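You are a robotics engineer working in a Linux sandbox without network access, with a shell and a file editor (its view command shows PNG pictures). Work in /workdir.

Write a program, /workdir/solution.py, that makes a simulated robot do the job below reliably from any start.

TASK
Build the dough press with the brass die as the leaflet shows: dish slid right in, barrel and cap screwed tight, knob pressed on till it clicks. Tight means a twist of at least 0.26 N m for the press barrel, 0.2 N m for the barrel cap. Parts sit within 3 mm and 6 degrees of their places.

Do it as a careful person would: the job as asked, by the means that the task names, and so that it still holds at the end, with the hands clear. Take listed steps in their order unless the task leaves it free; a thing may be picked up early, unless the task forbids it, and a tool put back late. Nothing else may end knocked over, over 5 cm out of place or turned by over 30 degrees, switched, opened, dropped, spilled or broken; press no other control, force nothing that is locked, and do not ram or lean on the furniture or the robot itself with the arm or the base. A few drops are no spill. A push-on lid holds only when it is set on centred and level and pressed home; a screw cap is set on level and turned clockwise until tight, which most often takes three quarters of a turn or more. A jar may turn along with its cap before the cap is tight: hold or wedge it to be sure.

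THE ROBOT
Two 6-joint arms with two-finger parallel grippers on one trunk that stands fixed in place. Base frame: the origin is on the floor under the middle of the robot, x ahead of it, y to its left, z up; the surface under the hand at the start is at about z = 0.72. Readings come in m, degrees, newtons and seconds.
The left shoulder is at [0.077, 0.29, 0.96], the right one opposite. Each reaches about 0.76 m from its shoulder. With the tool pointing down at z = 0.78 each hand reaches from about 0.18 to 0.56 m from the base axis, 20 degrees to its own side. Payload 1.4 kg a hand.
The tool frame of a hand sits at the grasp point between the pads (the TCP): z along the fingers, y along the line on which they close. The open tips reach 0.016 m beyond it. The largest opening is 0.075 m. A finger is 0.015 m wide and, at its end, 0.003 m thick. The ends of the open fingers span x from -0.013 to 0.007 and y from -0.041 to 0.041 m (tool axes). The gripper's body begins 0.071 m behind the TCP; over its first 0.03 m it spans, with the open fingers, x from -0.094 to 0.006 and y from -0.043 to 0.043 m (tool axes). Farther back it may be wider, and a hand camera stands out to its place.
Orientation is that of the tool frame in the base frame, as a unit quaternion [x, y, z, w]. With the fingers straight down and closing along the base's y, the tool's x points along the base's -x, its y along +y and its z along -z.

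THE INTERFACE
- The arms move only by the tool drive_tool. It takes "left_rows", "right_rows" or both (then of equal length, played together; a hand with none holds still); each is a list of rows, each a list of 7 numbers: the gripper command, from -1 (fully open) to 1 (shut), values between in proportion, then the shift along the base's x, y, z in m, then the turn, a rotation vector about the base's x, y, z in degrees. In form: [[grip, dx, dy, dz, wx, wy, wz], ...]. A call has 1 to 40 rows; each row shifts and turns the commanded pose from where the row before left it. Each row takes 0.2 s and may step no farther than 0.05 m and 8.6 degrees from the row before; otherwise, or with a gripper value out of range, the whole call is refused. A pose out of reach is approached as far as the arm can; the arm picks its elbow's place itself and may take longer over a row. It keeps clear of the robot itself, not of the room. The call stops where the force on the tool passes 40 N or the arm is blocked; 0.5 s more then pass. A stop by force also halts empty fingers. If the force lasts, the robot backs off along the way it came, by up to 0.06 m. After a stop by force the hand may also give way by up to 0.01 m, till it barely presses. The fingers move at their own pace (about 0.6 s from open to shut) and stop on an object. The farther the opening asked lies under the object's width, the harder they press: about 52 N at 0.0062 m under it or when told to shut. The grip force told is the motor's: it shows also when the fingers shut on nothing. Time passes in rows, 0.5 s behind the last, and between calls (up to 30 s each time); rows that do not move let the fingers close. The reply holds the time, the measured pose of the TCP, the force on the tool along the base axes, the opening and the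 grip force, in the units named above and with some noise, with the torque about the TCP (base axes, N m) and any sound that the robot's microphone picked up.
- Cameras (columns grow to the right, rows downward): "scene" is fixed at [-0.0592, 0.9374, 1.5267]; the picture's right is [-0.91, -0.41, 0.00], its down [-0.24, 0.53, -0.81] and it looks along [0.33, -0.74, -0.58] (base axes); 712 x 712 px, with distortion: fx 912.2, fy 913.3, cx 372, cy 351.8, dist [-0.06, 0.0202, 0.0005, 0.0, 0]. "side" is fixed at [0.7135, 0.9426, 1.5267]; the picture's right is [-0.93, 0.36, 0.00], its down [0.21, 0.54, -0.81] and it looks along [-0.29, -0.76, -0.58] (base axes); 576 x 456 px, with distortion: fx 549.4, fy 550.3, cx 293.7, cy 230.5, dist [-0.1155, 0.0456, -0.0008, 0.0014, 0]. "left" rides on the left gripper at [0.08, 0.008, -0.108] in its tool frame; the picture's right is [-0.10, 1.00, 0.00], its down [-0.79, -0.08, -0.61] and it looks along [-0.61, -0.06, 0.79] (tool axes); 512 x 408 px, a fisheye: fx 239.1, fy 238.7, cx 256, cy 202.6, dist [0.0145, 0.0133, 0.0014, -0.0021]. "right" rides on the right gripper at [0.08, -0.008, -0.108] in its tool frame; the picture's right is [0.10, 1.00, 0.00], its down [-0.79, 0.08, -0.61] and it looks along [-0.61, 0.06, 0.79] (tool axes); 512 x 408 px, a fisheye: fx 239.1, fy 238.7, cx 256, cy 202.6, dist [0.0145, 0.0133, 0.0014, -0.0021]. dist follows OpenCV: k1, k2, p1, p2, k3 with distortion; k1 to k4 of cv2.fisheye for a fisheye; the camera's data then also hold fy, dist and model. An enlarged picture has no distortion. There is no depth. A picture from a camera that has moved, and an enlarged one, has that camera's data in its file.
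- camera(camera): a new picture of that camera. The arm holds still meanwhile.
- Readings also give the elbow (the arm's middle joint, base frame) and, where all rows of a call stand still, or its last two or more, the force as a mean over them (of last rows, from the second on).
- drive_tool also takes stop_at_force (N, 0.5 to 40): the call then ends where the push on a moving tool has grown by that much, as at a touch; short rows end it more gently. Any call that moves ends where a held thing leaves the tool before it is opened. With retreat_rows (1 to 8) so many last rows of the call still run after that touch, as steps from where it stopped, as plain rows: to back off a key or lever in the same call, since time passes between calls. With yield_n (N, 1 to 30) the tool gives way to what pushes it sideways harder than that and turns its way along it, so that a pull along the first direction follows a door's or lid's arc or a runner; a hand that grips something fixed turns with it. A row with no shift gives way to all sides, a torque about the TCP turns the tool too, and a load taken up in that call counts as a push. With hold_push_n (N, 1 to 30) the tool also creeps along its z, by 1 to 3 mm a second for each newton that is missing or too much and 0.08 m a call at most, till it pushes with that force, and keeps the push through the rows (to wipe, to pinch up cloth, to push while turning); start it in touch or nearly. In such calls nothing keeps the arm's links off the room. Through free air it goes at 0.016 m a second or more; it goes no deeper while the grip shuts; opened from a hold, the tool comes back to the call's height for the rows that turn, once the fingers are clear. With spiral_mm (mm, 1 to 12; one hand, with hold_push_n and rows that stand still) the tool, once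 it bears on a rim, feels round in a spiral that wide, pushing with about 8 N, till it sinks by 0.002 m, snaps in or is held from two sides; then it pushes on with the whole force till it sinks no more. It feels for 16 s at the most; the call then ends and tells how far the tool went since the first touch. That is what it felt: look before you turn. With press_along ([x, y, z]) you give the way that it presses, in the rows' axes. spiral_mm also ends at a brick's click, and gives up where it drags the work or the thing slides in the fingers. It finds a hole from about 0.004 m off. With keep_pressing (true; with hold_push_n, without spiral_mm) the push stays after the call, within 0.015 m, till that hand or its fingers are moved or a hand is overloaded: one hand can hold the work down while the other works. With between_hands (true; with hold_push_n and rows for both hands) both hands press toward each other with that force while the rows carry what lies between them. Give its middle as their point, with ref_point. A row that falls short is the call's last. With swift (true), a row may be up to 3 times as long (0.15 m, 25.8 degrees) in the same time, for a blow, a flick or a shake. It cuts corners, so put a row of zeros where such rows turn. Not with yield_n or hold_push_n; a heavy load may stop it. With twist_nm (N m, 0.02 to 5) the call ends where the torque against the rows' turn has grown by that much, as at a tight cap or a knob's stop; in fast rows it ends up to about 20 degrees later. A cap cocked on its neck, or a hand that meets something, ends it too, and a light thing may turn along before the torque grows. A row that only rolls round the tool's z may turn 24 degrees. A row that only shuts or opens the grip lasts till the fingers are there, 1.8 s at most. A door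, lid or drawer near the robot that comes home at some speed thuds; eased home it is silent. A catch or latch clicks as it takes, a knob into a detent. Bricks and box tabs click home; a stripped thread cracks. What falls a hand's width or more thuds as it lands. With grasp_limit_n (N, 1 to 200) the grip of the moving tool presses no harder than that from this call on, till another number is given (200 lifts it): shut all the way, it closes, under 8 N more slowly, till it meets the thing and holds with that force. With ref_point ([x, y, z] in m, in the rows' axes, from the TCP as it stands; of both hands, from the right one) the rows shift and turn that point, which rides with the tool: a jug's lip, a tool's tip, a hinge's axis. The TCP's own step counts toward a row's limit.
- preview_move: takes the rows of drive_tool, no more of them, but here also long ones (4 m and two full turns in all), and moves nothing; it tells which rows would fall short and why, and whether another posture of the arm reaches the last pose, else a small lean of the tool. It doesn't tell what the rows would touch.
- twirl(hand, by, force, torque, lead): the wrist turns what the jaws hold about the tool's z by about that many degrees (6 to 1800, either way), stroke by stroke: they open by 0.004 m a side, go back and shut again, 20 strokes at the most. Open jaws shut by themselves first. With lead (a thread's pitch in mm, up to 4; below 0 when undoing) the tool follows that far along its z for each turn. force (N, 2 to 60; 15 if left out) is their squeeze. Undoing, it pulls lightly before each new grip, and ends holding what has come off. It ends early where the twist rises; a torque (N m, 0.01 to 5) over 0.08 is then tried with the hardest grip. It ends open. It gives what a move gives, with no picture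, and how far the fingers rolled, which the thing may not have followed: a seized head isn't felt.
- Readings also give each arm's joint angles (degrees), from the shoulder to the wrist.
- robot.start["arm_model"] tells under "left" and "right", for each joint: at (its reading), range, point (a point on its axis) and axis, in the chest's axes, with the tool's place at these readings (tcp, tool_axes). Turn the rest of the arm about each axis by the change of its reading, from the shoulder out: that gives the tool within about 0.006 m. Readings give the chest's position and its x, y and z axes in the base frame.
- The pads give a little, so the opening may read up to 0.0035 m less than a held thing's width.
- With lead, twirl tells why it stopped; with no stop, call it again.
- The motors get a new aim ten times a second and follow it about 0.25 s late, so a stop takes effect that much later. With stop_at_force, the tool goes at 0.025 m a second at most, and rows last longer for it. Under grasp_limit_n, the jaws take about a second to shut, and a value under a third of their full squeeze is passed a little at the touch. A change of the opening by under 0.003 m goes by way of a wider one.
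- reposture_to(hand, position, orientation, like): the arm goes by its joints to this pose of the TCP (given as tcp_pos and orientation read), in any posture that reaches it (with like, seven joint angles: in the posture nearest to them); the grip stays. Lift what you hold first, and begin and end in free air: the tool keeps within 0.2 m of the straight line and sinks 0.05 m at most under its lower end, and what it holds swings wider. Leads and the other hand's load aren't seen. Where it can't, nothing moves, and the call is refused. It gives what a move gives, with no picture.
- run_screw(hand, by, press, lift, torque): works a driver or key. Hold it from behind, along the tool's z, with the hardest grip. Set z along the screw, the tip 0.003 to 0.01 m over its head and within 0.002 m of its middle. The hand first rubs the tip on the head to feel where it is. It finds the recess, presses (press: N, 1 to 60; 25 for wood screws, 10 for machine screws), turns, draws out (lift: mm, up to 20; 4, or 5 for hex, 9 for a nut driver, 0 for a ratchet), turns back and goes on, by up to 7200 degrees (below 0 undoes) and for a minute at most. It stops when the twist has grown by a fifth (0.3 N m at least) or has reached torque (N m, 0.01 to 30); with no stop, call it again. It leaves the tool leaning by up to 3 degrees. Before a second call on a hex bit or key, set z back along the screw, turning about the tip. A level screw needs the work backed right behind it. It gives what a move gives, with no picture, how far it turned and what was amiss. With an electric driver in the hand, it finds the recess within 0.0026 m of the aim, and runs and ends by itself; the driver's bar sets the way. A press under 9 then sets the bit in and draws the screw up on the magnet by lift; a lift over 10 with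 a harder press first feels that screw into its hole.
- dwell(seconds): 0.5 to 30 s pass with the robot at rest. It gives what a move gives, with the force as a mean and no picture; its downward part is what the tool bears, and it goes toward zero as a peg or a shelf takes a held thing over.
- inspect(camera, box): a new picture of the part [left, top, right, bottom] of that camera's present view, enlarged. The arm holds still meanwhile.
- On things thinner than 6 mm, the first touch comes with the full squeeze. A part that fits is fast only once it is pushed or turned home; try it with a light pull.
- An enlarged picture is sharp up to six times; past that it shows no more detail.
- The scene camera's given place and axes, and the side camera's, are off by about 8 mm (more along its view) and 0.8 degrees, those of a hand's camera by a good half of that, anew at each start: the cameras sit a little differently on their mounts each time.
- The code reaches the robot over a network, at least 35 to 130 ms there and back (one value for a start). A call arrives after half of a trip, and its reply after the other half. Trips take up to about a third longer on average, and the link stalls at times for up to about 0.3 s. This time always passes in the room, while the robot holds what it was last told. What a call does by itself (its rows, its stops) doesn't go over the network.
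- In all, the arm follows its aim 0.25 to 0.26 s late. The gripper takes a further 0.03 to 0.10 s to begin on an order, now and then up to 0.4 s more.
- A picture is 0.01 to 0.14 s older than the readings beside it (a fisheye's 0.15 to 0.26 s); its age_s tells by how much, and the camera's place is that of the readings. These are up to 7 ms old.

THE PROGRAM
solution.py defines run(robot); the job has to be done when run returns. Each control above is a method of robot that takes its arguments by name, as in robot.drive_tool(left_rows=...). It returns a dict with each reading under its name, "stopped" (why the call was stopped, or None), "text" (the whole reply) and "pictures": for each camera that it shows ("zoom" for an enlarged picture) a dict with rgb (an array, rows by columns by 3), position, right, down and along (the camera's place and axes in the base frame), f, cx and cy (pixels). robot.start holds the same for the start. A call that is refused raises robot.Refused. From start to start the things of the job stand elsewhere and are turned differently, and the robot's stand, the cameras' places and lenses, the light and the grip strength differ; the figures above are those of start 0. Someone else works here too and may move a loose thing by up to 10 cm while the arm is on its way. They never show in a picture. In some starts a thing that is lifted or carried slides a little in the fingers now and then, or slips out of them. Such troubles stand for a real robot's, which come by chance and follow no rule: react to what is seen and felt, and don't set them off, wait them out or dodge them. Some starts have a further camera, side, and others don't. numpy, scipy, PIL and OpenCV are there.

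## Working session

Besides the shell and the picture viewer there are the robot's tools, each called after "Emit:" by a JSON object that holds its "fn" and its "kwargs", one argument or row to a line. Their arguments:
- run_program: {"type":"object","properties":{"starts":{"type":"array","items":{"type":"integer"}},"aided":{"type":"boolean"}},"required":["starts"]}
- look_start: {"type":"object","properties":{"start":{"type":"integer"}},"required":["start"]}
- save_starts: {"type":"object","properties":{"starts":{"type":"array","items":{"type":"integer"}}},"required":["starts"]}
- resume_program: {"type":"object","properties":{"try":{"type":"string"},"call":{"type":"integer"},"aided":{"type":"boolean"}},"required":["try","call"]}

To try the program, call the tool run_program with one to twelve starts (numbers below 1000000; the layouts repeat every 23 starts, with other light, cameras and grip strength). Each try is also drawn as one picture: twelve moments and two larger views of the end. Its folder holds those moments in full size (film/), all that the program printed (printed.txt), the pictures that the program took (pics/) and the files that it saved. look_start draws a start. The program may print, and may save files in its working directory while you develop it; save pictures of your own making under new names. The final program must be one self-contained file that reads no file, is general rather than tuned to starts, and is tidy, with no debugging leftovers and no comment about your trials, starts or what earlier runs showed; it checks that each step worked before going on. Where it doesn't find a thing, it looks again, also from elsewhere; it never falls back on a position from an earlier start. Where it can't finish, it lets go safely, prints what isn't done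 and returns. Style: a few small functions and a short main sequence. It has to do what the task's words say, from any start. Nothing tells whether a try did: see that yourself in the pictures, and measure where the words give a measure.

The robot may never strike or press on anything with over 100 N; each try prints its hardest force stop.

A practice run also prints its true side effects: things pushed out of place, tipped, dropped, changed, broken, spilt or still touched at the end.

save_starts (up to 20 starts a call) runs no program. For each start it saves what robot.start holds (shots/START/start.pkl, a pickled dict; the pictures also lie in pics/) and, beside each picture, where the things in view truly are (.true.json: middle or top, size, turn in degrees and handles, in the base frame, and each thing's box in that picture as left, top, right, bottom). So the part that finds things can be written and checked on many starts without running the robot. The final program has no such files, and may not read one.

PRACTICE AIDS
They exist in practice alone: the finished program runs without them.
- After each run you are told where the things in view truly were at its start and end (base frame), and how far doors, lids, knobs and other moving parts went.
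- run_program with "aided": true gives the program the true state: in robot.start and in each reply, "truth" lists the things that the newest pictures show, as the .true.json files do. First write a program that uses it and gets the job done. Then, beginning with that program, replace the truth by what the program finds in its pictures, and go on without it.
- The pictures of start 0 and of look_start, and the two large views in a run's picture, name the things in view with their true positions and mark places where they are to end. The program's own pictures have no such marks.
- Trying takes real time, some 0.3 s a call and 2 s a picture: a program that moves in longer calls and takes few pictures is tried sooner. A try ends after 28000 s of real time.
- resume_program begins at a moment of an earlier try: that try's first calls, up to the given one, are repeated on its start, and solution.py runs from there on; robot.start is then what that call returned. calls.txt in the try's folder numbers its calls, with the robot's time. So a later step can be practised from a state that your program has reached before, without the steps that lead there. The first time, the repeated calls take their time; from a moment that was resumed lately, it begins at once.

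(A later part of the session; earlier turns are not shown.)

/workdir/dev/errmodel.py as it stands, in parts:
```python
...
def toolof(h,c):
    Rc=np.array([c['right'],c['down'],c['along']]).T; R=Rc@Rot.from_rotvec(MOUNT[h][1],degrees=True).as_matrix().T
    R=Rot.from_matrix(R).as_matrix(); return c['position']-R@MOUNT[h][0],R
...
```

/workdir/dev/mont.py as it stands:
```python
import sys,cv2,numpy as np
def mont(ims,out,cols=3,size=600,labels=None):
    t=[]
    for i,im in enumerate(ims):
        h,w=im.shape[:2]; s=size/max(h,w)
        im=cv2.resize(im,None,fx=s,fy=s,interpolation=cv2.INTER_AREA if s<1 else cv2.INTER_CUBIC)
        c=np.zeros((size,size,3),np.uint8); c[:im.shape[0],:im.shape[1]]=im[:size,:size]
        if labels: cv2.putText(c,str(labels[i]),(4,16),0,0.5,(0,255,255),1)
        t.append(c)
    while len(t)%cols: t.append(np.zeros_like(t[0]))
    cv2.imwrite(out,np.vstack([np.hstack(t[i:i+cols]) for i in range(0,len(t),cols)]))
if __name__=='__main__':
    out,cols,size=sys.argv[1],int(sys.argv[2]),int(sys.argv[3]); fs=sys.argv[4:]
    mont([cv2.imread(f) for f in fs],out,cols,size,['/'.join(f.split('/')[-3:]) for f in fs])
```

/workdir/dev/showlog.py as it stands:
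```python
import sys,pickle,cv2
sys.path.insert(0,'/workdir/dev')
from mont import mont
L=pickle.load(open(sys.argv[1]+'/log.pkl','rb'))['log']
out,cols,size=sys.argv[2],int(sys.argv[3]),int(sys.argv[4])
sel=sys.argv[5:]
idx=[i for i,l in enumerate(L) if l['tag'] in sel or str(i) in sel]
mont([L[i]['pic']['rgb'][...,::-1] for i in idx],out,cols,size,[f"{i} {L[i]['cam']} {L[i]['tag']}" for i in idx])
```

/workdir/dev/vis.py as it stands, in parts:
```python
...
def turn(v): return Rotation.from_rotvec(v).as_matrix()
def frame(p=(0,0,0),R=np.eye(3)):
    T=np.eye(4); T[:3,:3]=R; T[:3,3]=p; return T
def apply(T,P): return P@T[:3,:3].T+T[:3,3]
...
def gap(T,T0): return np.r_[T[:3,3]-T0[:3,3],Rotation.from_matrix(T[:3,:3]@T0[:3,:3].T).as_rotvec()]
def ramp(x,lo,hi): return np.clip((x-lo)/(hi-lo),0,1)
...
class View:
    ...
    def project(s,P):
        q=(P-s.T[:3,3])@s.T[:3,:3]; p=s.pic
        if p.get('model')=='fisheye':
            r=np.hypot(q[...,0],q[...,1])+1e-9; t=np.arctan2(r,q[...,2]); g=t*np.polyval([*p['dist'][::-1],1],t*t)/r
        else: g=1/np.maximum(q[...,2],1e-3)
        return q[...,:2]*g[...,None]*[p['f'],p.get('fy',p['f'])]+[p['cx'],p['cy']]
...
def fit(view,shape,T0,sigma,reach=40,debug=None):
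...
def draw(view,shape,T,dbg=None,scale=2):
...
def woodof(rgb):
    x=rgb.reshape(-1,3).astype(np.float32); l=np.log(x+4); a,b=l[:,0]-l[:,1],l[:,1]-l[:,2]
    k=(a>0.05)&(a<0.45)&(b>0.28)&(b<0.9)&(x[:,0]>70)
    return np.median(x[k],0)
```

View /workdir/v/a.png

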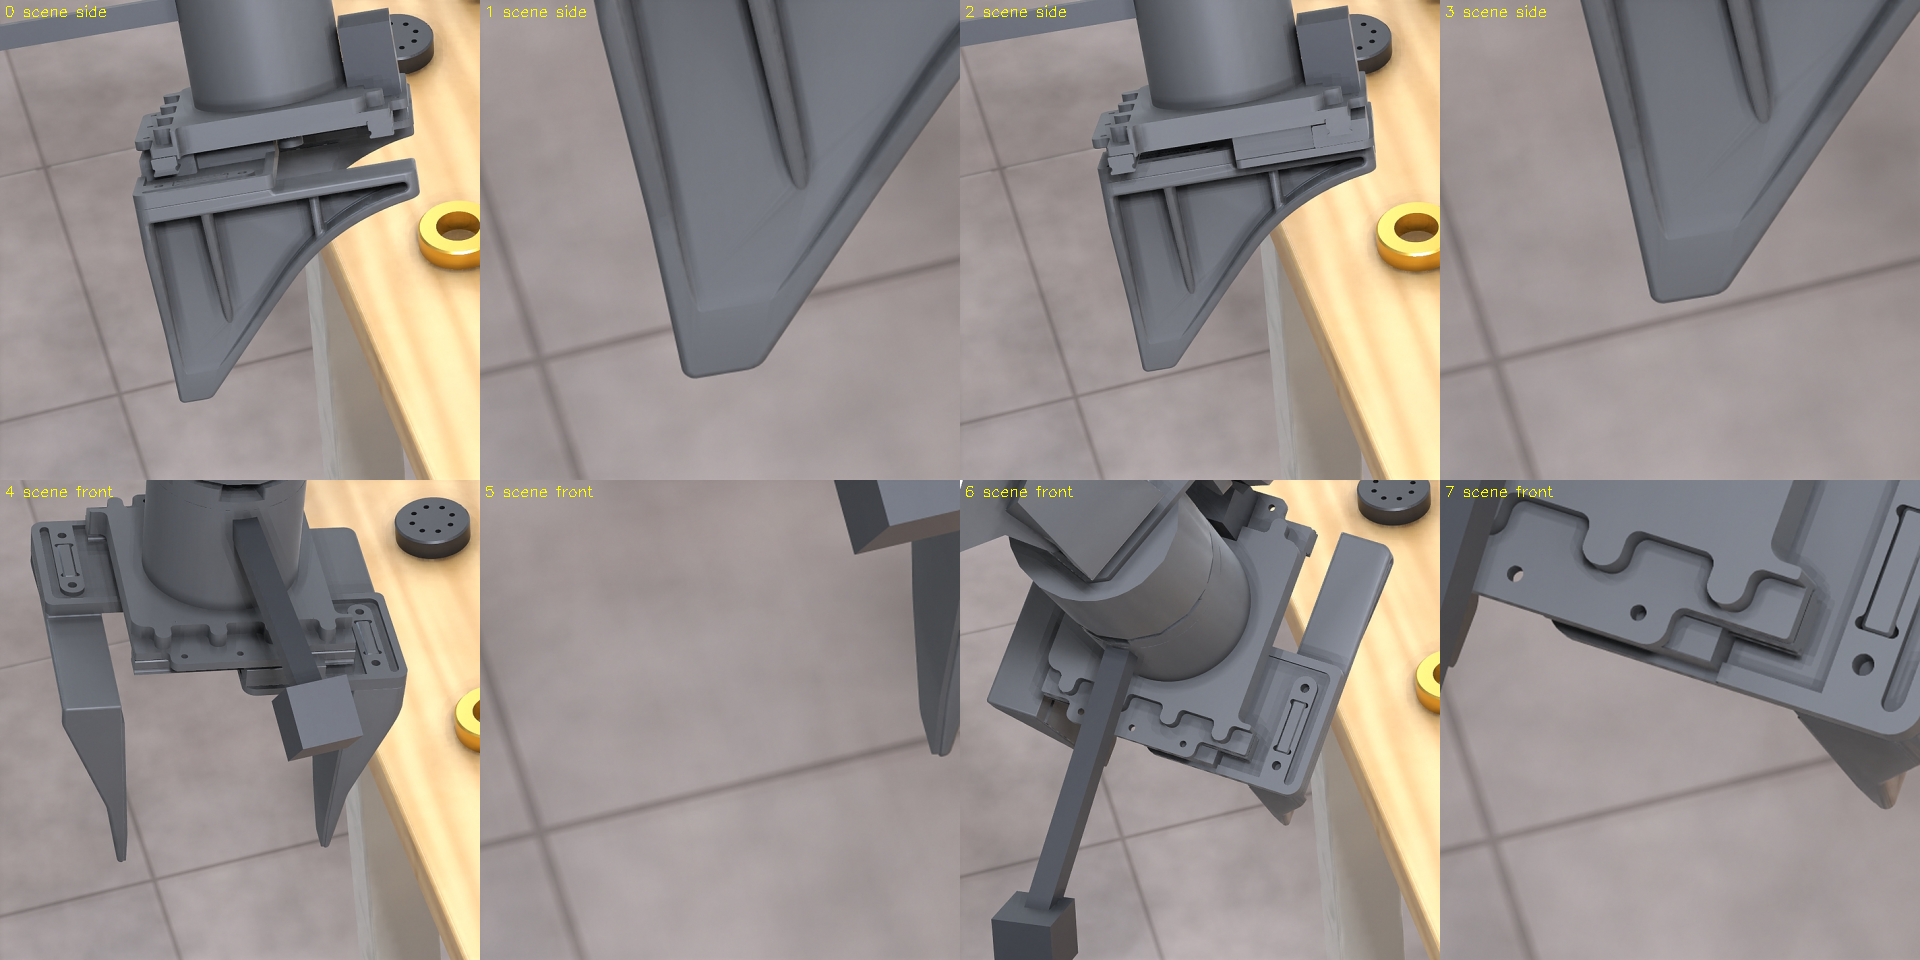

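View /workdir/start0/pics/000_scene.png

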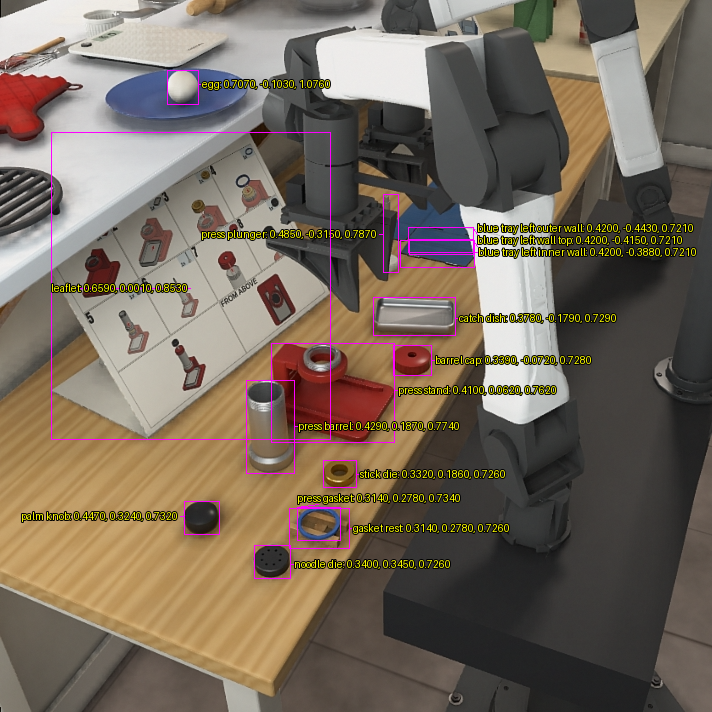

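```bash
cd /workdir; python3 dev/showlog.py runs/007_start0 v/a.png 4 480 shut open; python3 dev/showlog.py runs/006_start0 v/b.png 5 384 0 1 2 3 11 13 22 23 24 25 38 39 40 41 47
```

```text
(no output)
```

View /workdir/v/a.png

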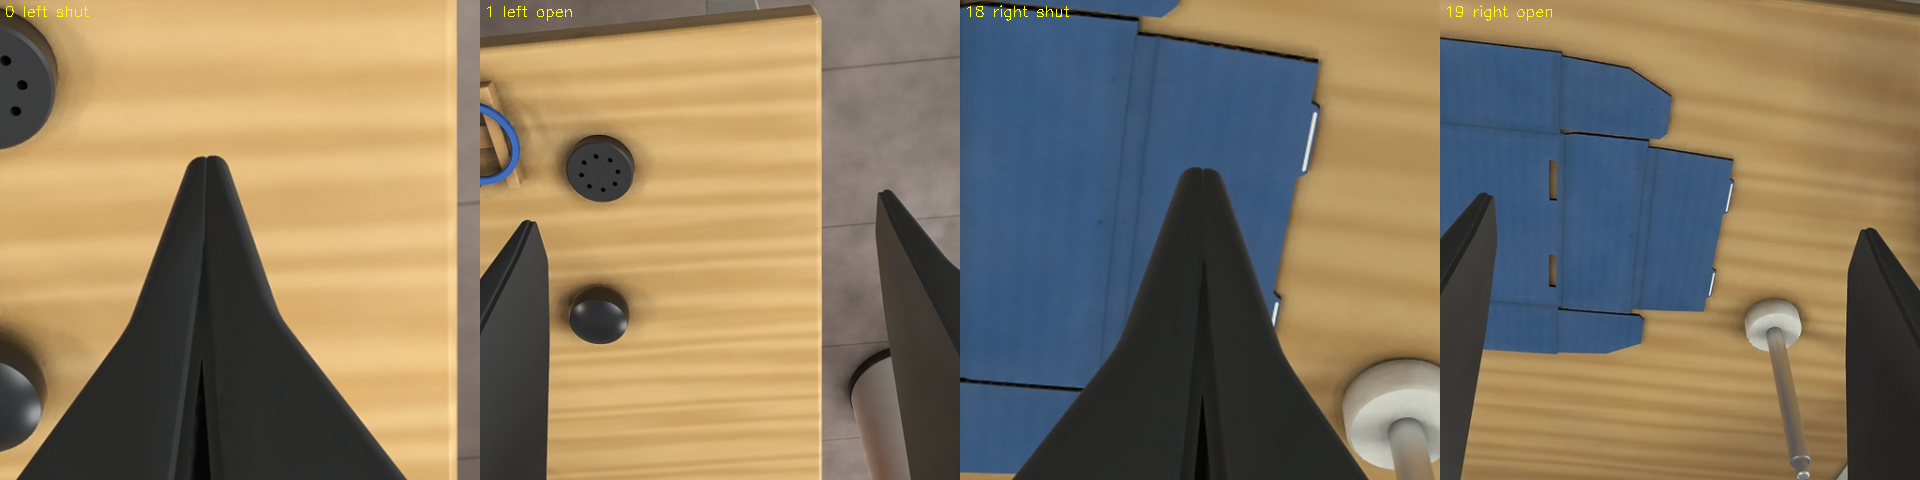

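View /workdir/v/b.png

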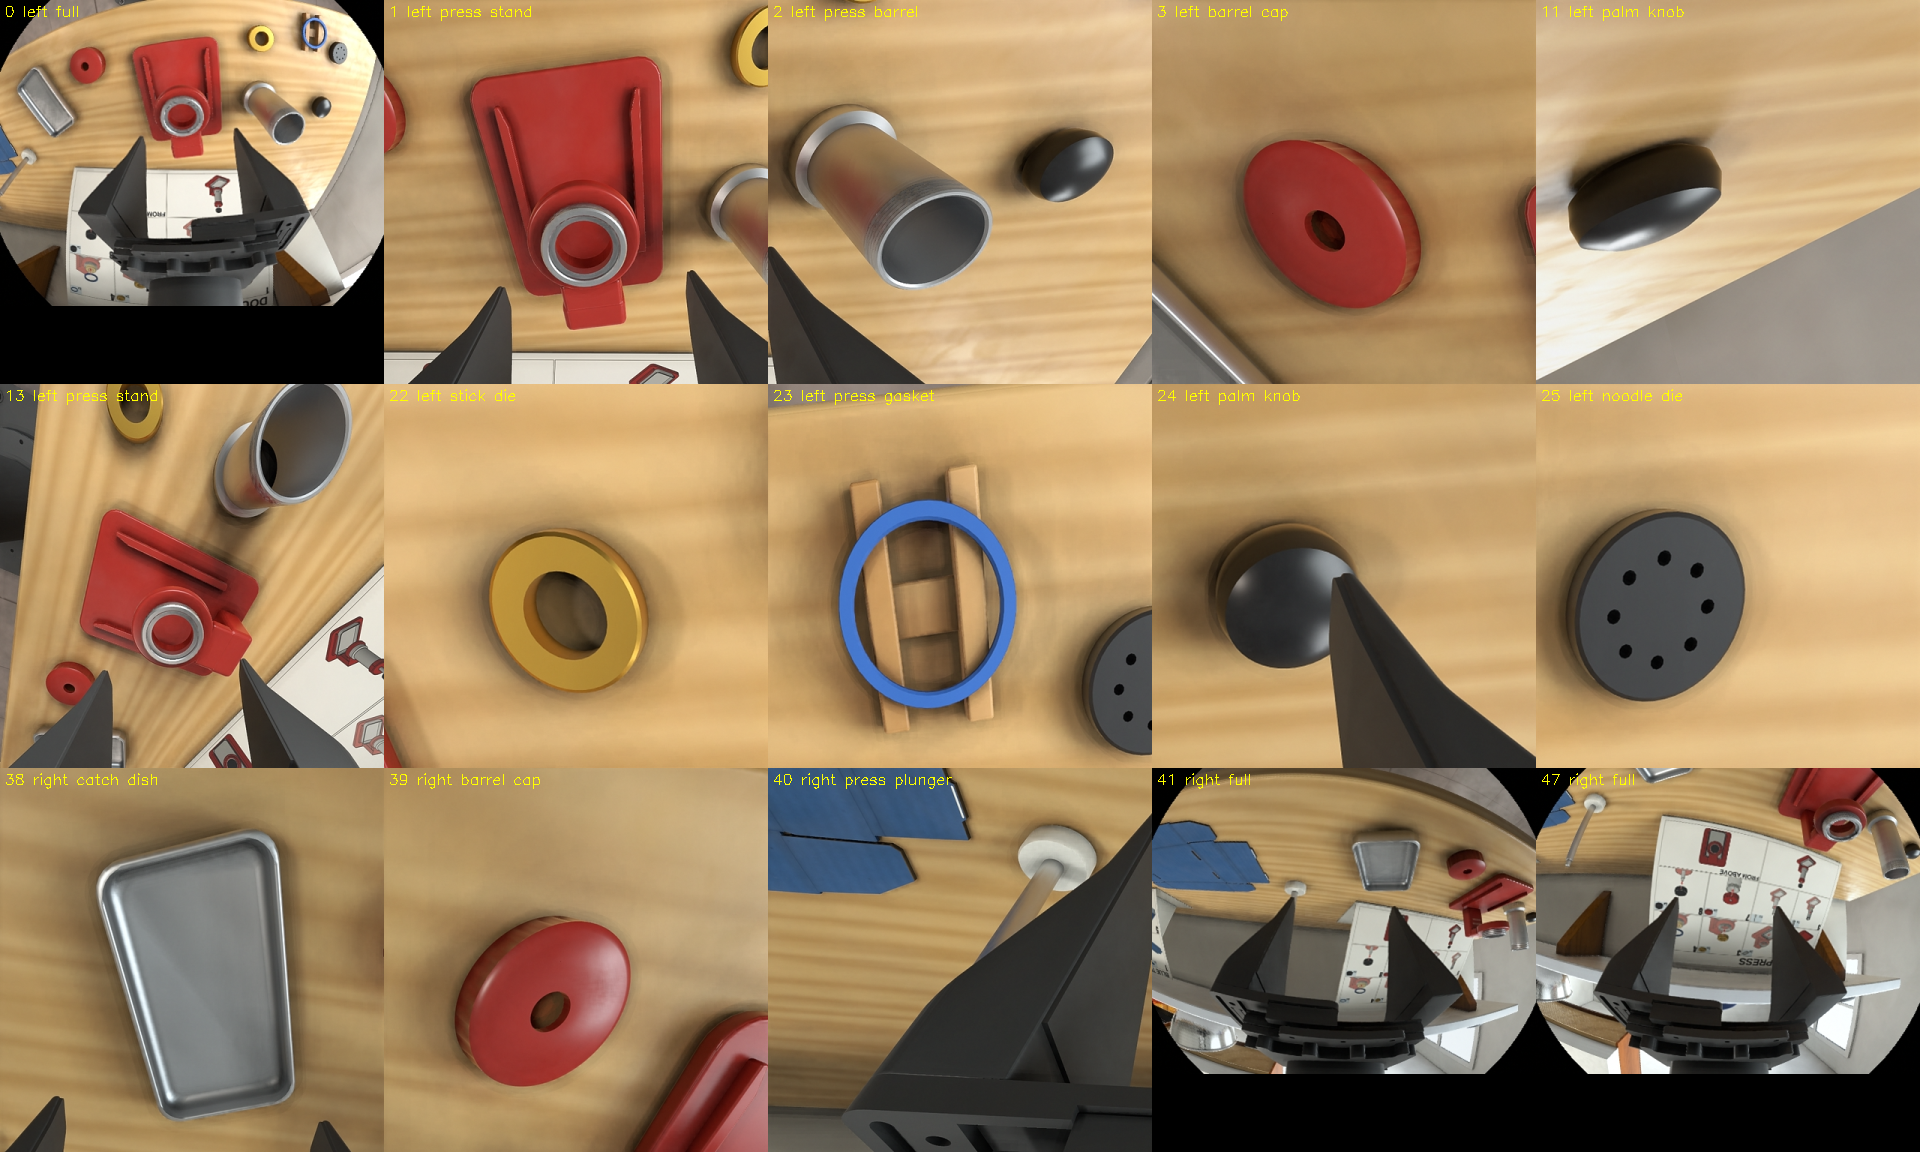

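```bash
cd /workdir; cat dev/errmodel2.py; cat dev/posefit.py; cat solution.py | tail -50; python3 - <<'E'
import pickle
s=pickle.load(open('shots/0/start.pkl','rb'))
print(s.keys()); 
import json
print(json.dumps(s['arm_model'],default=lambda x:x.tolist() if hasattr(x,'tolist') else x)[:2500])
print({k:(v if k!='rgb' else v.shape) for k,v in s['pictures']['left'].items()})
E
```

```text
from errmodel import *
from vis import frame,apply,nudged,gap,turn
def true_cam(h,r,x,qprev,opts):
    p,R=toolof(h,r['cam']); q,D,P,Ax=chain(h,p,R); g=grav(P,Ax,p,R)
    dq=x[:6]+x[16:22]*g+x[22:28]*np.tanh(g/0.03)+x[28:34]*(np.sign(q-qprev) if qprev is not None else 0)+x[34:40]*np.radians(q-[0,20,90,40,0,0])
    Tc=r['Tc'].copy(); Tc=Tc@frame(x[6:9],turn(x[9:12]))
    for j in range(5,-1,-1):
        Q=turn(Ax[j]*dq[j]); Tc=frame(P[j]-Q@P[j],Q)@Tc
    return Tc,q
def resid(rows,h,x,opts,raw=False):
    out=[];qp=None
    for r in rows:
        Tc,qp=true_cam(h,r,x,qp,opts); S=nudged(r['T0'],np.r_[x[12:15],0,0,x[15]])
        if r['q']<0.35: continue
        e=gap(r['Tc']@np.linalg.inv(Tc)@S,r['T'])
        if raw: out.append(np.r_[(e[:3]+np.cross(e[3:],[0,0,.085]))*1e3,np.degrees(e[3:])])
        else:
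            C=np.linalg.inv(r['H'])*4+np.diag([.0003]*3+[.0005]*3)**2
            out.append(np.linalg.solve(np.linalg.cholesky(C),e))
    return np.array(out)
for opts in['','g','gs','gb','gk','gsb']:
    E=[];X=[];cost=0
    for d,rows in A.items():
        for h in('left','right'):
            rr=[r for r in rows if r['h']==h]
            sg=np.r_[[.04]*6,[.004]*3,[.008]*3,.0004,.0004,.0001,.005,[.01 if 'g' in opts else 1e-7]*6,[.005 if 's' in opts else 1e-7]*6,[.003 if 'b' in opts else 1e-7]*6,[.02 if 'k' in opts else 1e-7]*6]
            x=np.zeros(40)
            for it in range(3):
                f=resid(rr,h,x,opts).ravel(); J=np.array([resid(rr,h,x+1e-6*e,opts).ravel()-f if sg[i]>1e-6 else 0*f for i,e in enumerate(np.eye(40))]).T/1e-6
                x=x-np.linalg.solve(J.T@J+np.diag(sg**-2),J.T@f+x/sg**2)
            E.append(resid(rr,h,x,opts,True)); X.append(x); cost+=(f**2).sum()
    E=np.vstack(E); X=np.array(X); print(repr(opts),'cost',round(cost),'rms at neck',E.std(0))
    if opts in('g','gsb'):
        print(' off',np.degrees(X[:,:6].mean(0)),np.degrees(X[:,:6].std(0)),'\n mount',X[:,6:9].mean(0)*1e3,X[:,6:9].std(0)*1e3,np.degrees(X[:,9:12].mean(0)),np.degrees(X[:,9:12].std(0)))
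        for k,n in((16,'g'),(22,'s'),(28,'b')): print(' ',n,np.degrees(X[:,k:k+6].mean(0)),np.degrees(X[:,k:k+6].std(0)))
import sys,glob,pickle; sys.path.insert(0,'/workdir/dev')
from vis import *
from mont import mont
from base0 import Rz
out={}; ims=[];lab=[]
for d in sorted(glob.glob('runs/007_start*')):
    D=pickle.load(open(d+'/log.pkl','rb')); t=D['truth']['press stand']; o=np.array([*t['centre'][:2],0.72]); T0=frame(o,Rz(t['yaw'])); rows=[]
    wood={h:woodof(cv2.imread(f'{d}/pics/000_{h}.png')[...,::-1]) for h in('left','right')}; print(d,wood)
    for l in D['log']:
        if l['tag']!='stand': continue
        v=View(l['pic'],wood[l['cam']]); dbg={}
        # prior: rotation about the camera
        T,q,H=fit(v,STAND,T0,[.02,.02,.02,.06,.06,.06],80,dbg)
        C=T0@np.linalg.inv(T); x=np.r_[apply(C,o)-o,Rotation.from_matrix(C[:3,:3]).as_rotvec()]
        m=np.median(abs(dbg['r']))
        rows.append(dict(h=l['cam'],x=x,m=0 if q>0.3 else 1,n=300,q=q,med=m,cam={k:v for k,v in l['pic'].items() if k!='rgb'},st=l['st'],o=o,T=T,Tc=v.T,H=H,T0=T0))
        if (q<0.33 or m>0.4) and len(ims)<12: ims.append(draw(v,STAND,T,dbg)); lab.append(f'{d[-6:]} {q:.2f} {m:.2f}')
    out[d]=rows; print(np.round([r['q'] for r in rows],2)); print(np.round([r['med'] for r in rows],2))
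pickle.dump(out,open('dev/poses.pkl','wb'))
if ims: mont(ims,'v/a.png',4,480,lab)
def corners(t,m=0.0):
    c=np.array(t['centre']); s=np.array(t['size'])/2+m
    return np.array([c+Rz(t['yaw'])@(s*[a,b,d]) for a in(-1,1) for b in(-1,1) for d in(-1,1)])
def boxof(cam,P):
    u=project(cam,P); lo,hi=u.min(0),u.max(0); h,w=cam['rgb'].shape[:2]
    return [int(max(0,lo[0])),int(max(0,lo[1])),int(min(w,hi[0])),int(min(h,hi[1]))]
def Ry(d): return Rot.from_euler('y',d,degrees=True).as_matrix()
def Rx(d): return Rot.from_euler('x',d,degrees=True).as_matrix()
UP=np.array([0,0,1.])
def unit(v): return v/np.linalg.norm(v)
def chain(h,p,R):
    base=np.array([0.06,0.3 if h=='left' else -0.3,0.96]); x,y,z=R.T
    W=p-0.1666*z-0.0435*x
    er=unit((W-base)*[1,1,0]); et=np.cross(UP,er); d=unit(z-(z@et)*et); a5=np.cross(et,d)
    P4=W-0.074*d; S=base+0.02*er; v=P4-S; D=np.linalg.norm(v); L1,L2=0.264,0.2522
    c=np.clip((L1**2+D**2-L2**2)/(2*L1*D),-1,1); q2=np.arctan2(v@er,v[2])-np.arccos(c)
    E=S+L1*(np.sin(q2)*er+np.cos(q2)*UP); fa=np.arctan2((P4-E)@er,(P4-E)[2]); phi=np.arctan2(d@er,-d[2])
    q=np.degrees([np.arctan2(er[1],er[0]),q2,fa-q2,np.pi-phi-fa,np.arcsin(z@et),np.arctan2(y@a5,x@a5)])
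    q[2]+=13.77;q[3]-=13.77
    return q,D,np.array([base,S,E,P4,W,W]),np.array([UP,et,et,et,a5,z])
def reach_ok(h,p,R):
    q,D,_,_=chain(h,p,R); return D<0.505 and abs(q[3])<84 and abs(q[4])<80 and abs(q[5])<112 and q[2]<165 and q[1]>-60
def tool(yaw,lean): return Rz(yaw)@Ry(-lean)@DOWN
def run(robot):
    import io,contextlib
    b=B(robot); T=b.truth
    with contextlib.redirect_stdout(open('log.txt','w')):
        b.go('left',[0.25,0.42,0.98],DOWN); b.go('right',[0.25,-0.42,0.98],DOWN)
        sc=robot.start['pictures']['scene']; a=sc['along']; print(a)
        p=np.array([0.33,0.0,0.90])
        def shot(R,tag):
            b.go('right',p,R,still=2); pm,Rm=b.pose('right')
            for c,s in((-0.04,0.07),(0.0,0.03)):
                b.snap('scene',boxof(sc,pm+Rm@[-0.02*(c<0),0,c]+s*np.array([[i,j,k] for i in(-1,1) for j in(-1,1) for k in(-1,1)])*0.8),tag=tag)
        az=np.degrees(np.arctan2(-a[1],-a[0])); el=np.degrees(np.arcsin(-a[2]))
        # tool y toward the camera
        y=-np.array(a); x=unit(np.cross(y,[0,0,-1.]))
        if x[0]>0: x=-x; y=-y
        R=np.c_[x,y,np.cross(x,y)]
        if R[2,2]>0: R=R@np.diag([1,-1,-1])
        print(R,reach_ok('right',p,R))
        shot(R,'side')
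        b.grip['right']=1; shot(R,'side'); b.grip['right']=-1
        shot(tool(80,0),'front'); shot(tool(40,30),'front')
        # closed loop settle test
        for tgt,R in(([0.42,-0.1,0.92],tool(30,30)),([0.40,-0.15,0.90],tool(10,40)),([0.47,-0.05,0.95],tool(40,40))):
            tgt=np.array(tgt); b.go('right',tgt,R,still=1)
            for i in range(7):
                e=tgt-b.pose('right')[0]; b.go('right',b.cmd['right'][0]+e*0.7,R,still=1); print('   ERR',np.round((b.pose('right')[0]-tgt)*1e3,1))
    b.save()
dict_keys(['stopped', 'text', 'time', 'left_tcp_pos', 'left_orientation', 'left_contact_force', 'left_wrist_torque', 'left_finger_gap', 'left_grasp_force', 'left_joint angles', 'left_elbow', 'right_tcp_pos', 'right_orientation', 'right_contact_force', 'right_wrist_torque', 'right_finger_gap', 'right_grasp_force', 'right_joint angles', 'right_elbow', 'chest position', 'chest axes', 'pictures', 'arm_model'])
{"left": {"at": [29.15, 12.46, 0.0, 88.68, 78.72, 90.21, 29.12], "range": [[-148.0, 173.0], [-88.0, 118.0], [0.0, 0.0], [2.0, 175.0], [-88.0, 88.0], [2.0, 178.0], [-118.0, 118.0]], "point": [[0.06, 0.3, -0.0409], [0.0775, 0.2902, 0.0], [0.0775, 0.2902, 0.0], [0.1272, 0.2625, 0.2578], [0.3472, 0.1397, 0.2694], [0.3819, 0.1204, 0.1955], [0.3476, 0.1397, 0.1601]], "axis": [[0.0, 0.0, -1.0], [0.4872, 0.8733, 0.0], [0.0, 0.0, 0.0], [0.4872, 0.8733, 0.0], [0.4872, 0.8733, 0.0], [0.8733, -0.4872, 0.0027], [-0.0041, -0.0019, 1.0]], "slides": [false, false, false, false, false, false, false], "tcp": [0.3041, 0.14, 0.0289], "tool_axes": [[-1.0, 0.0007, -0.0041], [0.0006, 1.0, 0.0019], [0.0041, 0.0019, -1.0]]}, "right": {"at": [20.23, 19.72, 0.0, 87.25, 73.09, 89.72, 20.26], "range": [[-148.0, 173.0], [-88.0, 118.0], [0.0, 0.0], [2.0, 175.0], [-88.0, 88.0], [2.0, 178.0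], [-118.0, 118.0]], "point": [[0.06, -0.3, -0.0409], [0.0788, -0.2931, 0.0], [0.0788, -0.2931, 0.0], [0.1624, -0.2622, 0.2485], [0.3987, -0.1752, 0.2344], [0.4357, -0.1615, 0.1603], [0.3985, -0.1751, 0.1251]], "axis": [[0.0, 0.0, 1.0], [-0.3458, 0.9383, 0.0], [0.0, 0.0, 0.0], [-0.3458, 0.9383, 0.0], [-0.3458, 0.9383, 0.0], [-0.9383, -0.3458, 0.001], [-0.0027, 0.0042, -1.0]], "slides": [false, false, false, false, false, false, false], "tcp": [0.3541, -0.1745, -0.0058], "tool_axes": [[-1.0, 0.0005, 0.0027], [0.0006, 1.0, 0.0042], [-0.0027, 0.0042, -1.0]]}}
{'position': array([0.2233, 0.1474, 1.0948]), 'right': array([0.1  , 0.995, 0.004]), 'down': array([ 0.7838, -0.0812,  0.6157]), 'along': array([ 0.6129, -0.0585, -0.788 ]), 'f': 239.1, 'cx': 256.0, 'cy': 202.6, 'fy': 238.7, 'dist': array([ 0.0145,  0.0133,  0.0014, -0.0021]), 'model': 'fisheye', 'age_s': 0.207, 'rgb': (408, 512, 3)}
```

```bash
cd /workdir; cat dev/errmodel.py | head -40; cd dev; sed -i 's/for opts in\[.*\]:/for opts in sys.argv[1:]:/' errmodel2.py; cd ..; time python3 dev/errmodel2.py g gsb 2>&1 | tail -20; cat runs/008_start4/printed.txt | tail -30; head -5 runs/008_start4/calls.txt
```

```text
from fit0 import *
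np.set_printoptions(precision=2,suppress=True,linewidth=200)
A=pickle.load(open('dev/poses.pkl','rb'))
MOUNT={'left':([0.08,0.008,-0.1062],[-28.46,-31.34,91.82]),'right':([0.08,-0.008,-0.1077],[-30.57,-27.72,81.12])}
def toolof(h,c):
    Rc=np.array([c['right'],c['down'],c['along']]).T; R=Rc@Rot.from_rotvec(MOUNT[h][1],degrees=True).as_matrix().T
    R=Rot.from_matrix(R).as_matrix(); return c['position']-R@MOUNT[h][0],R
def grav(P,Ax,p,R):
    # link masses at rough centres
    W=P[4]; cs=[(1.3,(P[1]+P[2])/2,1),(0.9,(P[2]+P[3])/2,2),(0.45,(P[3]+W)/2,3),(0.4,W+0.02*R[:,2],4),(0.6,W+0.07*R[:,2],5)]
    return np.array([sum(np.cross(c-P[j],[0,0,-9.81*m])@Ax[j] for m,c,k in cs if k>=j) for j in range(6)])
def design(rows,h,opts):
    J=[];Y=[];qprev=None
    for r in rows:
        p,R=toolof(h,r['cam']); q,D,P,Ax=chain(h,p,R); o=r['o']; at=p
        tw=lambda pt,a:np.r_[np.cross(a,at-pt),a]
        Jq=np.array([tw(P[j],Ax[j]) for j in range(6)]).T; cpos=r['cam']['position']
        cols=[Jq,np.array([np.r_[a,0,0,0] for a in R.T]+[tw(cpos,a) for a in R.T]).T]
        cols.append(np.array([np.r_[a,0,0,0] for a in np.eye(3)]+[tw(o,UP)]).T)
        g=grav(P,Ax,p,R)
        if 'g' in opts: cols.append((Jq*g)[:,1:])
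        if 's' in opts: cols.append((Jq*np.tanh(g/0.05))[:,3:])
        if 'b' in opts: cols.append(Jq*(np.sign(q-qprev) if qprev is not None else 0))
        if 'k' in opts: cols.append(Jq*np.radians(q-[0,20,90,40,0,0]))
        qprev=q
        if r['m']>0.25 or r['n']<200: continue
        J.append(np.hstack(cols)); Y.append(np.r_[r['x'][:3]+np.cross(r['x'][3:],at-o),r['x'][3:]])
    return np.array(J),np.array(Y)
if __name__=='__main__':
  for opts in['','g','s','b','k','gs','gsb','gsbk']:
    E=[]
    for d,rows in A.items():
        for h in('left','right'):
            J,Y=design([r for r in rows if r['h']==h],h,opts); w=np.array([1/.0005]*3+[1/.002]*3)
            n=J.shape[2]; pri=np.r_[[1/.03]*6,[1/.004]*3,[1/.008]*3,1/.0004,1/.0004,1/.0001,1/.005,[1/.02]*(n-16)]
            Jw=(J*w[:,None]).reshape(-1,n); x=np.linalg.solve(Jw.T@Jw+np.diag(pri**2),Jw.T@(Y*w).ravel()); e=Y-J@x; E.append(e)
            if opts in('gsb',): print(d[-7:],h[0],'off',np.degrees(x[:6]),'mount',x[6:9]*1e3,np.degrees(x[9:12]),'\n       rest',np.degrees(x[16:]),'rms',np.r_[e[:,:3].std(0)*1e3,np.degrees(e[:,3:].std(0))])
    E=np.vstack(E); print(repr(opts),'rms',E[:,:3].std(0)*1e3,np.degrees(E[:,3:].std(0)))
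'g' cost 2638 rms at neck [0.88 1.   0.88 0.3  0.24 0.17]
 off [ 0.13 -1.25  0.66 -0.85 -0.1   0.31] [0.91 1.45 1.71 2.14 1.88 2.46] 
 mount [ 1.28 -1.15 -0.6 ] [1.92 2.42 4.91] [-0.32 -0.06 -0.08] [0.24 0.31 0.28]
  g [0.   0.08 0.02 0.07 0.19 0.  ] [0.   0.07 0.21 0.26 0.85 0.  ]
  s [0. 0. 0. 0. 0. 0.] [0. 0. 0. 0. 0. 0.]
  b [0. 0. 0. 0. 0. 0.] [0. 0. 0. 0. 0. 0.]
'gsb' cost 1658 rms at neck [0.69 0.79 0.79 0.27 0.25 0.17]
 off [ 0.16 -0.99  0.35 -0.98 -0.09  0.32] [0.93 1.7  1.72 2.06 1.91 2.46] 
 mount [ 1.19 -0.44 -1.02] [1.89 2.56 4.56] [-0.34 -0.08 -0.08] [0.29 0.31 0.25]
  g [0.   0.07 0.08 0.02 0.32 0.  ] [0.   0.08 0.22 0.34 0.63 0.  ]
  s [ 0.   -0.02  0.01  0.03  0.01  0.  ] [0.   0.03 0.03 0.15 0.11 0.  ]
  b [-0.09  0.04  0.04  0.04  0.02  0.04] [0.08 0.04 0.06 0.07 0.06 0.09]
1 1.0 s drive_tool
2 3.3 s drive_tool
3 6.0 s drive_tool
4 6.0 s inspect
5 6.1 s inspect
real	0m31.955s
user	0m31.263s
sys	0m0.148s
```

```bash
cd /workdir; cat > dev/tips.py <<'E'
import sys,glob,pickle; sys.path.insert(0,'/workdir/dev')
from vis import *
from errmodel import toolof
from mont import mont
np.set_printoptions(precision=2,suppress=True,linewidth=200)
ims=[]
for d in sorted(glob.glob('runs/007_start*'))[:3]:
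    D=pickle.load(open(d+'/log.pkl','rb'))
    for l in D['log']:
        if l['tag'] not in('open','shut'): continue
        p,R=toolof(l['cam'],l['pic']); v=View(l['pic'],np.array([200,160,100.])); a=l['st'][l['cam']+'_finger_gap']/2
        print(d,l['cam'],l['tag'],l['box'],round(l['pic']['f']),a)
        for s in((-1,1) if l['tag']=='open' else (0,)):
            u=v.project(apply(frame(p,R),np.array([[0.003,s*(a+.0015),.016],[-.007,s*a,.016],[.004,s*a,0]]))); 
            im=l['pic']['rgb'][...,::-1].copy(); im=(255*(im/255.)**0.6).astype(np.uint8)
            M=np.array([[3,0,150-3*u[0,0]],[0,3,110-3*u[0,1]]]); im=cv2.warpAffine(im,M,(300,300),flags=cv2.INTER_CUBIC)
            for q in u: cv2.circle(im,tuple(int(t) for t in M@[*q,1]),2,(0,255,0),-1)
            ims.append(im)
mont(ims,'v/a.png',6,300)
E
python3 dev/tips.py
```

```text
runs/007_start0 left shut [216, 150, 296, 230] 1494 0.0
runs/007_start0 left open [176, 110, 336, 270] 701 0.03755
runs/007_start0 right shut [216, 150, 296, 230] 1494 0.0
runs/007_start0 right open [176, 110, 336, 270] 701 0.0374
runs/007_start1 left shut [216, 150, 296, 230] 1494 0.0
runs/007_start1 left open [176, 110, 336, 270] 701 0.03725
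runs/007_start1 right shut [216, 150, 296, 230] 1494 0.0
runs/007_start1 right open [176, 110, 336, 270] 701 0.03745
runs/007_start2 left shut [216, 150, 296, 230] 1494 5e-05
runs/007_start2 left open [176, 110, 336, 270] 701 0.03745
runs/007_start2 right shut [216, 150, 296, 230] 1494 0.0
runs/007_start2 right open [176, 110, 336, 270] 701 0.03745
```

View /workdir/v/a.png

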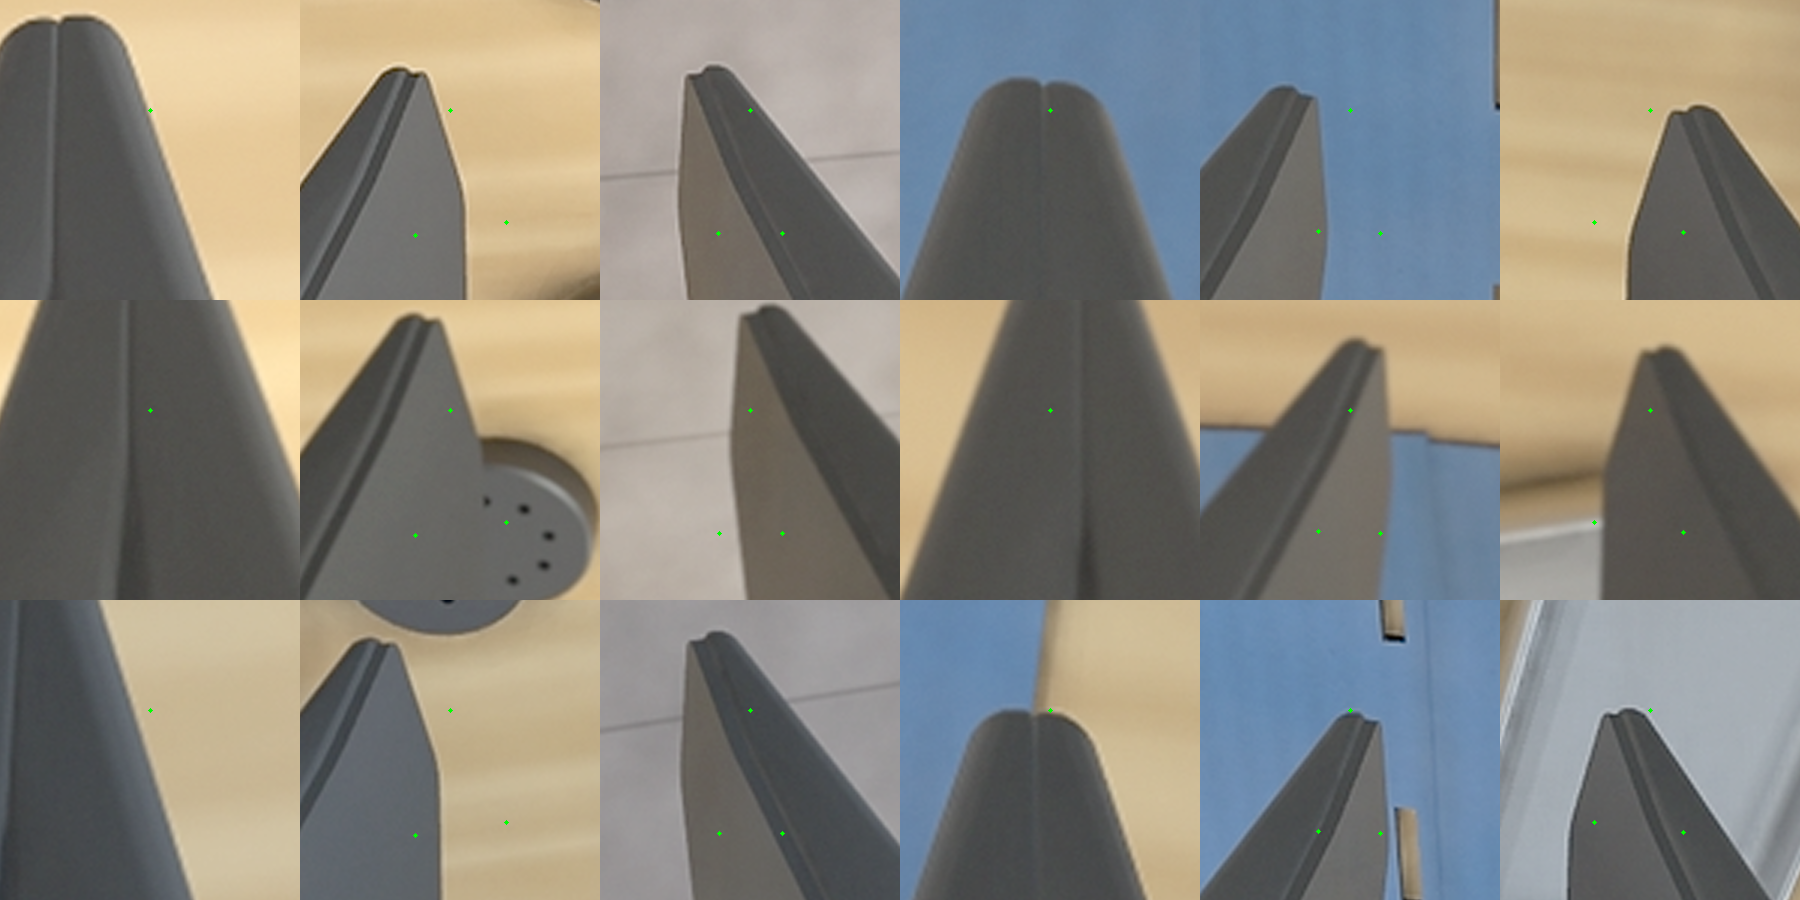

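```bash
cd /workdir; cat > dev/tips2.py <<'E'
import sys,glob,pickle; sys.path.insert(0,'/workdir/dev')
from vis import *
from errmodel import toolof
from mont import mont
from scipy.optimize import least_squares
np.set_printoptions(precision=2,suppress=True,linewidth=200)
def finger(s,a,side):
    x0,x1,xs,x3,t0,t1,zc=s
    P=np.array([[x0,0,16],[x1,0,16],[x1,t0-.7,16+zc],[x1,t0,15.3+zc],[xs,0,-6],[x3,0,-6],[x3,t1,-6]])/1000
    P[:,1]=side*(P[:,1]+a); return P
s=np.array([-5,5,-18,7,2.5,7,.3]); data=[]
for d in sorted(glob.glob('runs/007_start*')):
    D=pickle.load(open(d+'/log.pkl','rb'))
    for l in D['log']:
        if l['tag']!='open': continue
        wood=woodof(cv2.imread(f"{d}/pics/000_{l['cam']}.png")[...,::-1])
        p,R=toolof(l['cam'],l['pic']); v=View(l['pic'],wood); a=l['st'][l['cam']+'_finger_gap']/2
        v.maps['dark']=ramp(np.log(cv2.GaussianBlur(v.rgb,(0,0),.7).max(2)+4)-np.log(wood[0]),-0.55,-1.0)
        v.T=np.linalg.inv(frame(p,R))@v.T; data.append([v,a,np.eye(4),None,d[-6:]+l['cam'][0]])
def dist(v,T,P,U):
    u=v.project(apply(T,P)); h=cv2.convexHull(u.astype(np.float32),returnPoints=False)[:,0]; u=u[np.r_[h,h[0]]]
    e=np.diff(u,axis=0); n=e[:,::-1]*[1,-1]/np.linalg.norm(e,axis=1)[:,None]
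    return ((U[:,None]-u[:-1])*n).sum(2).max(1)
def mountT(v,x): return v.T@frame(x[:3],turn(x[3:]))@np.linalg.inv(v.T)
X=np.zeros((len(data),6)); sg=np.array([.0025,.0025,.0045,.006,.006,.006])
for it in range(3):
    for i,r in enumerate(data):
        v,a=r[:2]; dbg={}
        T,q,H=fit(v,[(finger(s,a,k),'dark') for k in(-1,1)],r[2],[.005]*3+[.008]*3,50,dbg); r[2]=T; r[3]=dbg['U'][(abs(dbg['r'])<3)&(dbg['G']>.8)]; r.append(dbg)
        Z=np.linalg.inv(v.T)@T@v.T; X[i]=gap(Z,np.eye(4))
    def res(z):
        out=[]
        for r,x in zip(data,z[7:].reshape(-1,6)):
            v,a=r[:2]; T=mountT(v,x*sg); out+=[np.minimum(*[dist(v,T,finger(z[:7],a,k),r[3]) for k in(-1,1)])/.7,x]
        return np.concatenate(out)
    o=least_squares(res,np.r_[s,(X/sg).ravel()],loss='soft_l1',diff_step=1e-3,max_nfev=15); s=o.x[:7]; X=o.x[7:].reshape(-1,6)*sg
    for r,x in zip(data,X): r[2]=mountT(r[0],x)
    print(s,np.median(abs(o.fun)))
for r,x in zip(data,X): print(r[4],-x[:3]*1e3,-np.degrees(x[3:]))
print(-X.mean(0)*1e3)
mont([draw(r[0],[(finger(s,r[1],k),'dark') for k in(-1,1)],r[2],r[-1])[300:750] for r in data[:4]],'v/a.png',2,900)
E
time python3 dev/tips2.py; cat >> dev/errmodel2.py <<'E'
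for k,x in zip([d[-6:]+h for d in A for h in 'lr'],X): print(k,x[6:9]*1e3,np.degrees(x[9:12]))
E
python3 dev/errmodel2.py gb | tail -12
```

```text
[ -4.05   6.66 -22.2    6.76   3.07   7.1    1.01] 0.24965004004542382
[ -4.69   6.25 -22.91   6.29   3.07   7.02   1.23] 0.2657834943941452
[ -4.65   6.31 -22.91   6.36   3.06   7.     1.22] 0.26367544864010767
start0l [ 1.73 -0.02 -1.39] [ 0.09  0.37 -0.05]
start0r [ 0.12 -3.03 10.08] [ 0.15  0.26 -0.36]
start1l [0.58 1.97 3.42] [-0.36 -0.1   0.06]
start1r [-0.09  1.76 -1.95] [ 0.15 -0.12 -0.14]
start2l [ 4.18 -0.24  2.51] [-0.66 -0.24 -0.09]
start2r [ 0.1  -2.61 -6.81] [0.05 0.32 0.18]
start3l [-0.63  2.57  7.09] [ 0.1  -0.17 -0.14]
start3r [ 1.02 -4.93  3.24] [ 0.02 -0.11  0.04]
start4l [-0.33 -2.86  2.57] [-0.4   0.32 -0.15]
start4r [-3.08 -1.87  1.33] [-0.11 -0.27 -0.24]
start9l [2.83 0.59 3.09] [-0.29  0.02 -0.49]
start9r [ 3.87  1.03 -3.58] [0.04 0.05 0.22]
[ 0.86 -0.64  1.63 -1.82  0.49 -1.69]
start0l [ 1.37  1.5  -1.52] [0.08 0.6  0.36]
start0r [ 2.07 -2.28  7.14] [-0.01 -0.15 -0.29]
start1l [-1.04  3.71 -0.14] [-0.54  0.4   0.42]
start1r [ 0.85 -0.48 -4.83] [-0.49 -0.37 -0.1 ]
start2l [ 2.65  1.21 -0.48] [-0.52  0.01  0.1 ]
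start2r [ 0.8  -0.28 -9.31] [ 0.03 -0.08 -0.1 ]
start3l [-1.77  2.81  3.  ] [-0.28 -0.08 -0.05]
start3r [ 2.59 -4.49  0.57] [-0.35 -0.43 -0.25]
start4l [ 0.35 -3.87  1.98] [-0.51 -0.22 -0.2 ]
start4r [-0.79 -2.53 -3.07] [-0.72 -0.61 -0.34]
start9l [ 2.85 -1.09  1.81] [-0.37 -0.05 -0.26]
start9r [ 5.26  0.51 -8.  ] [-0.24 -0.1  -0.45]
real	0m7.379s
user	0m9.132s
sys	0m0.443s
```

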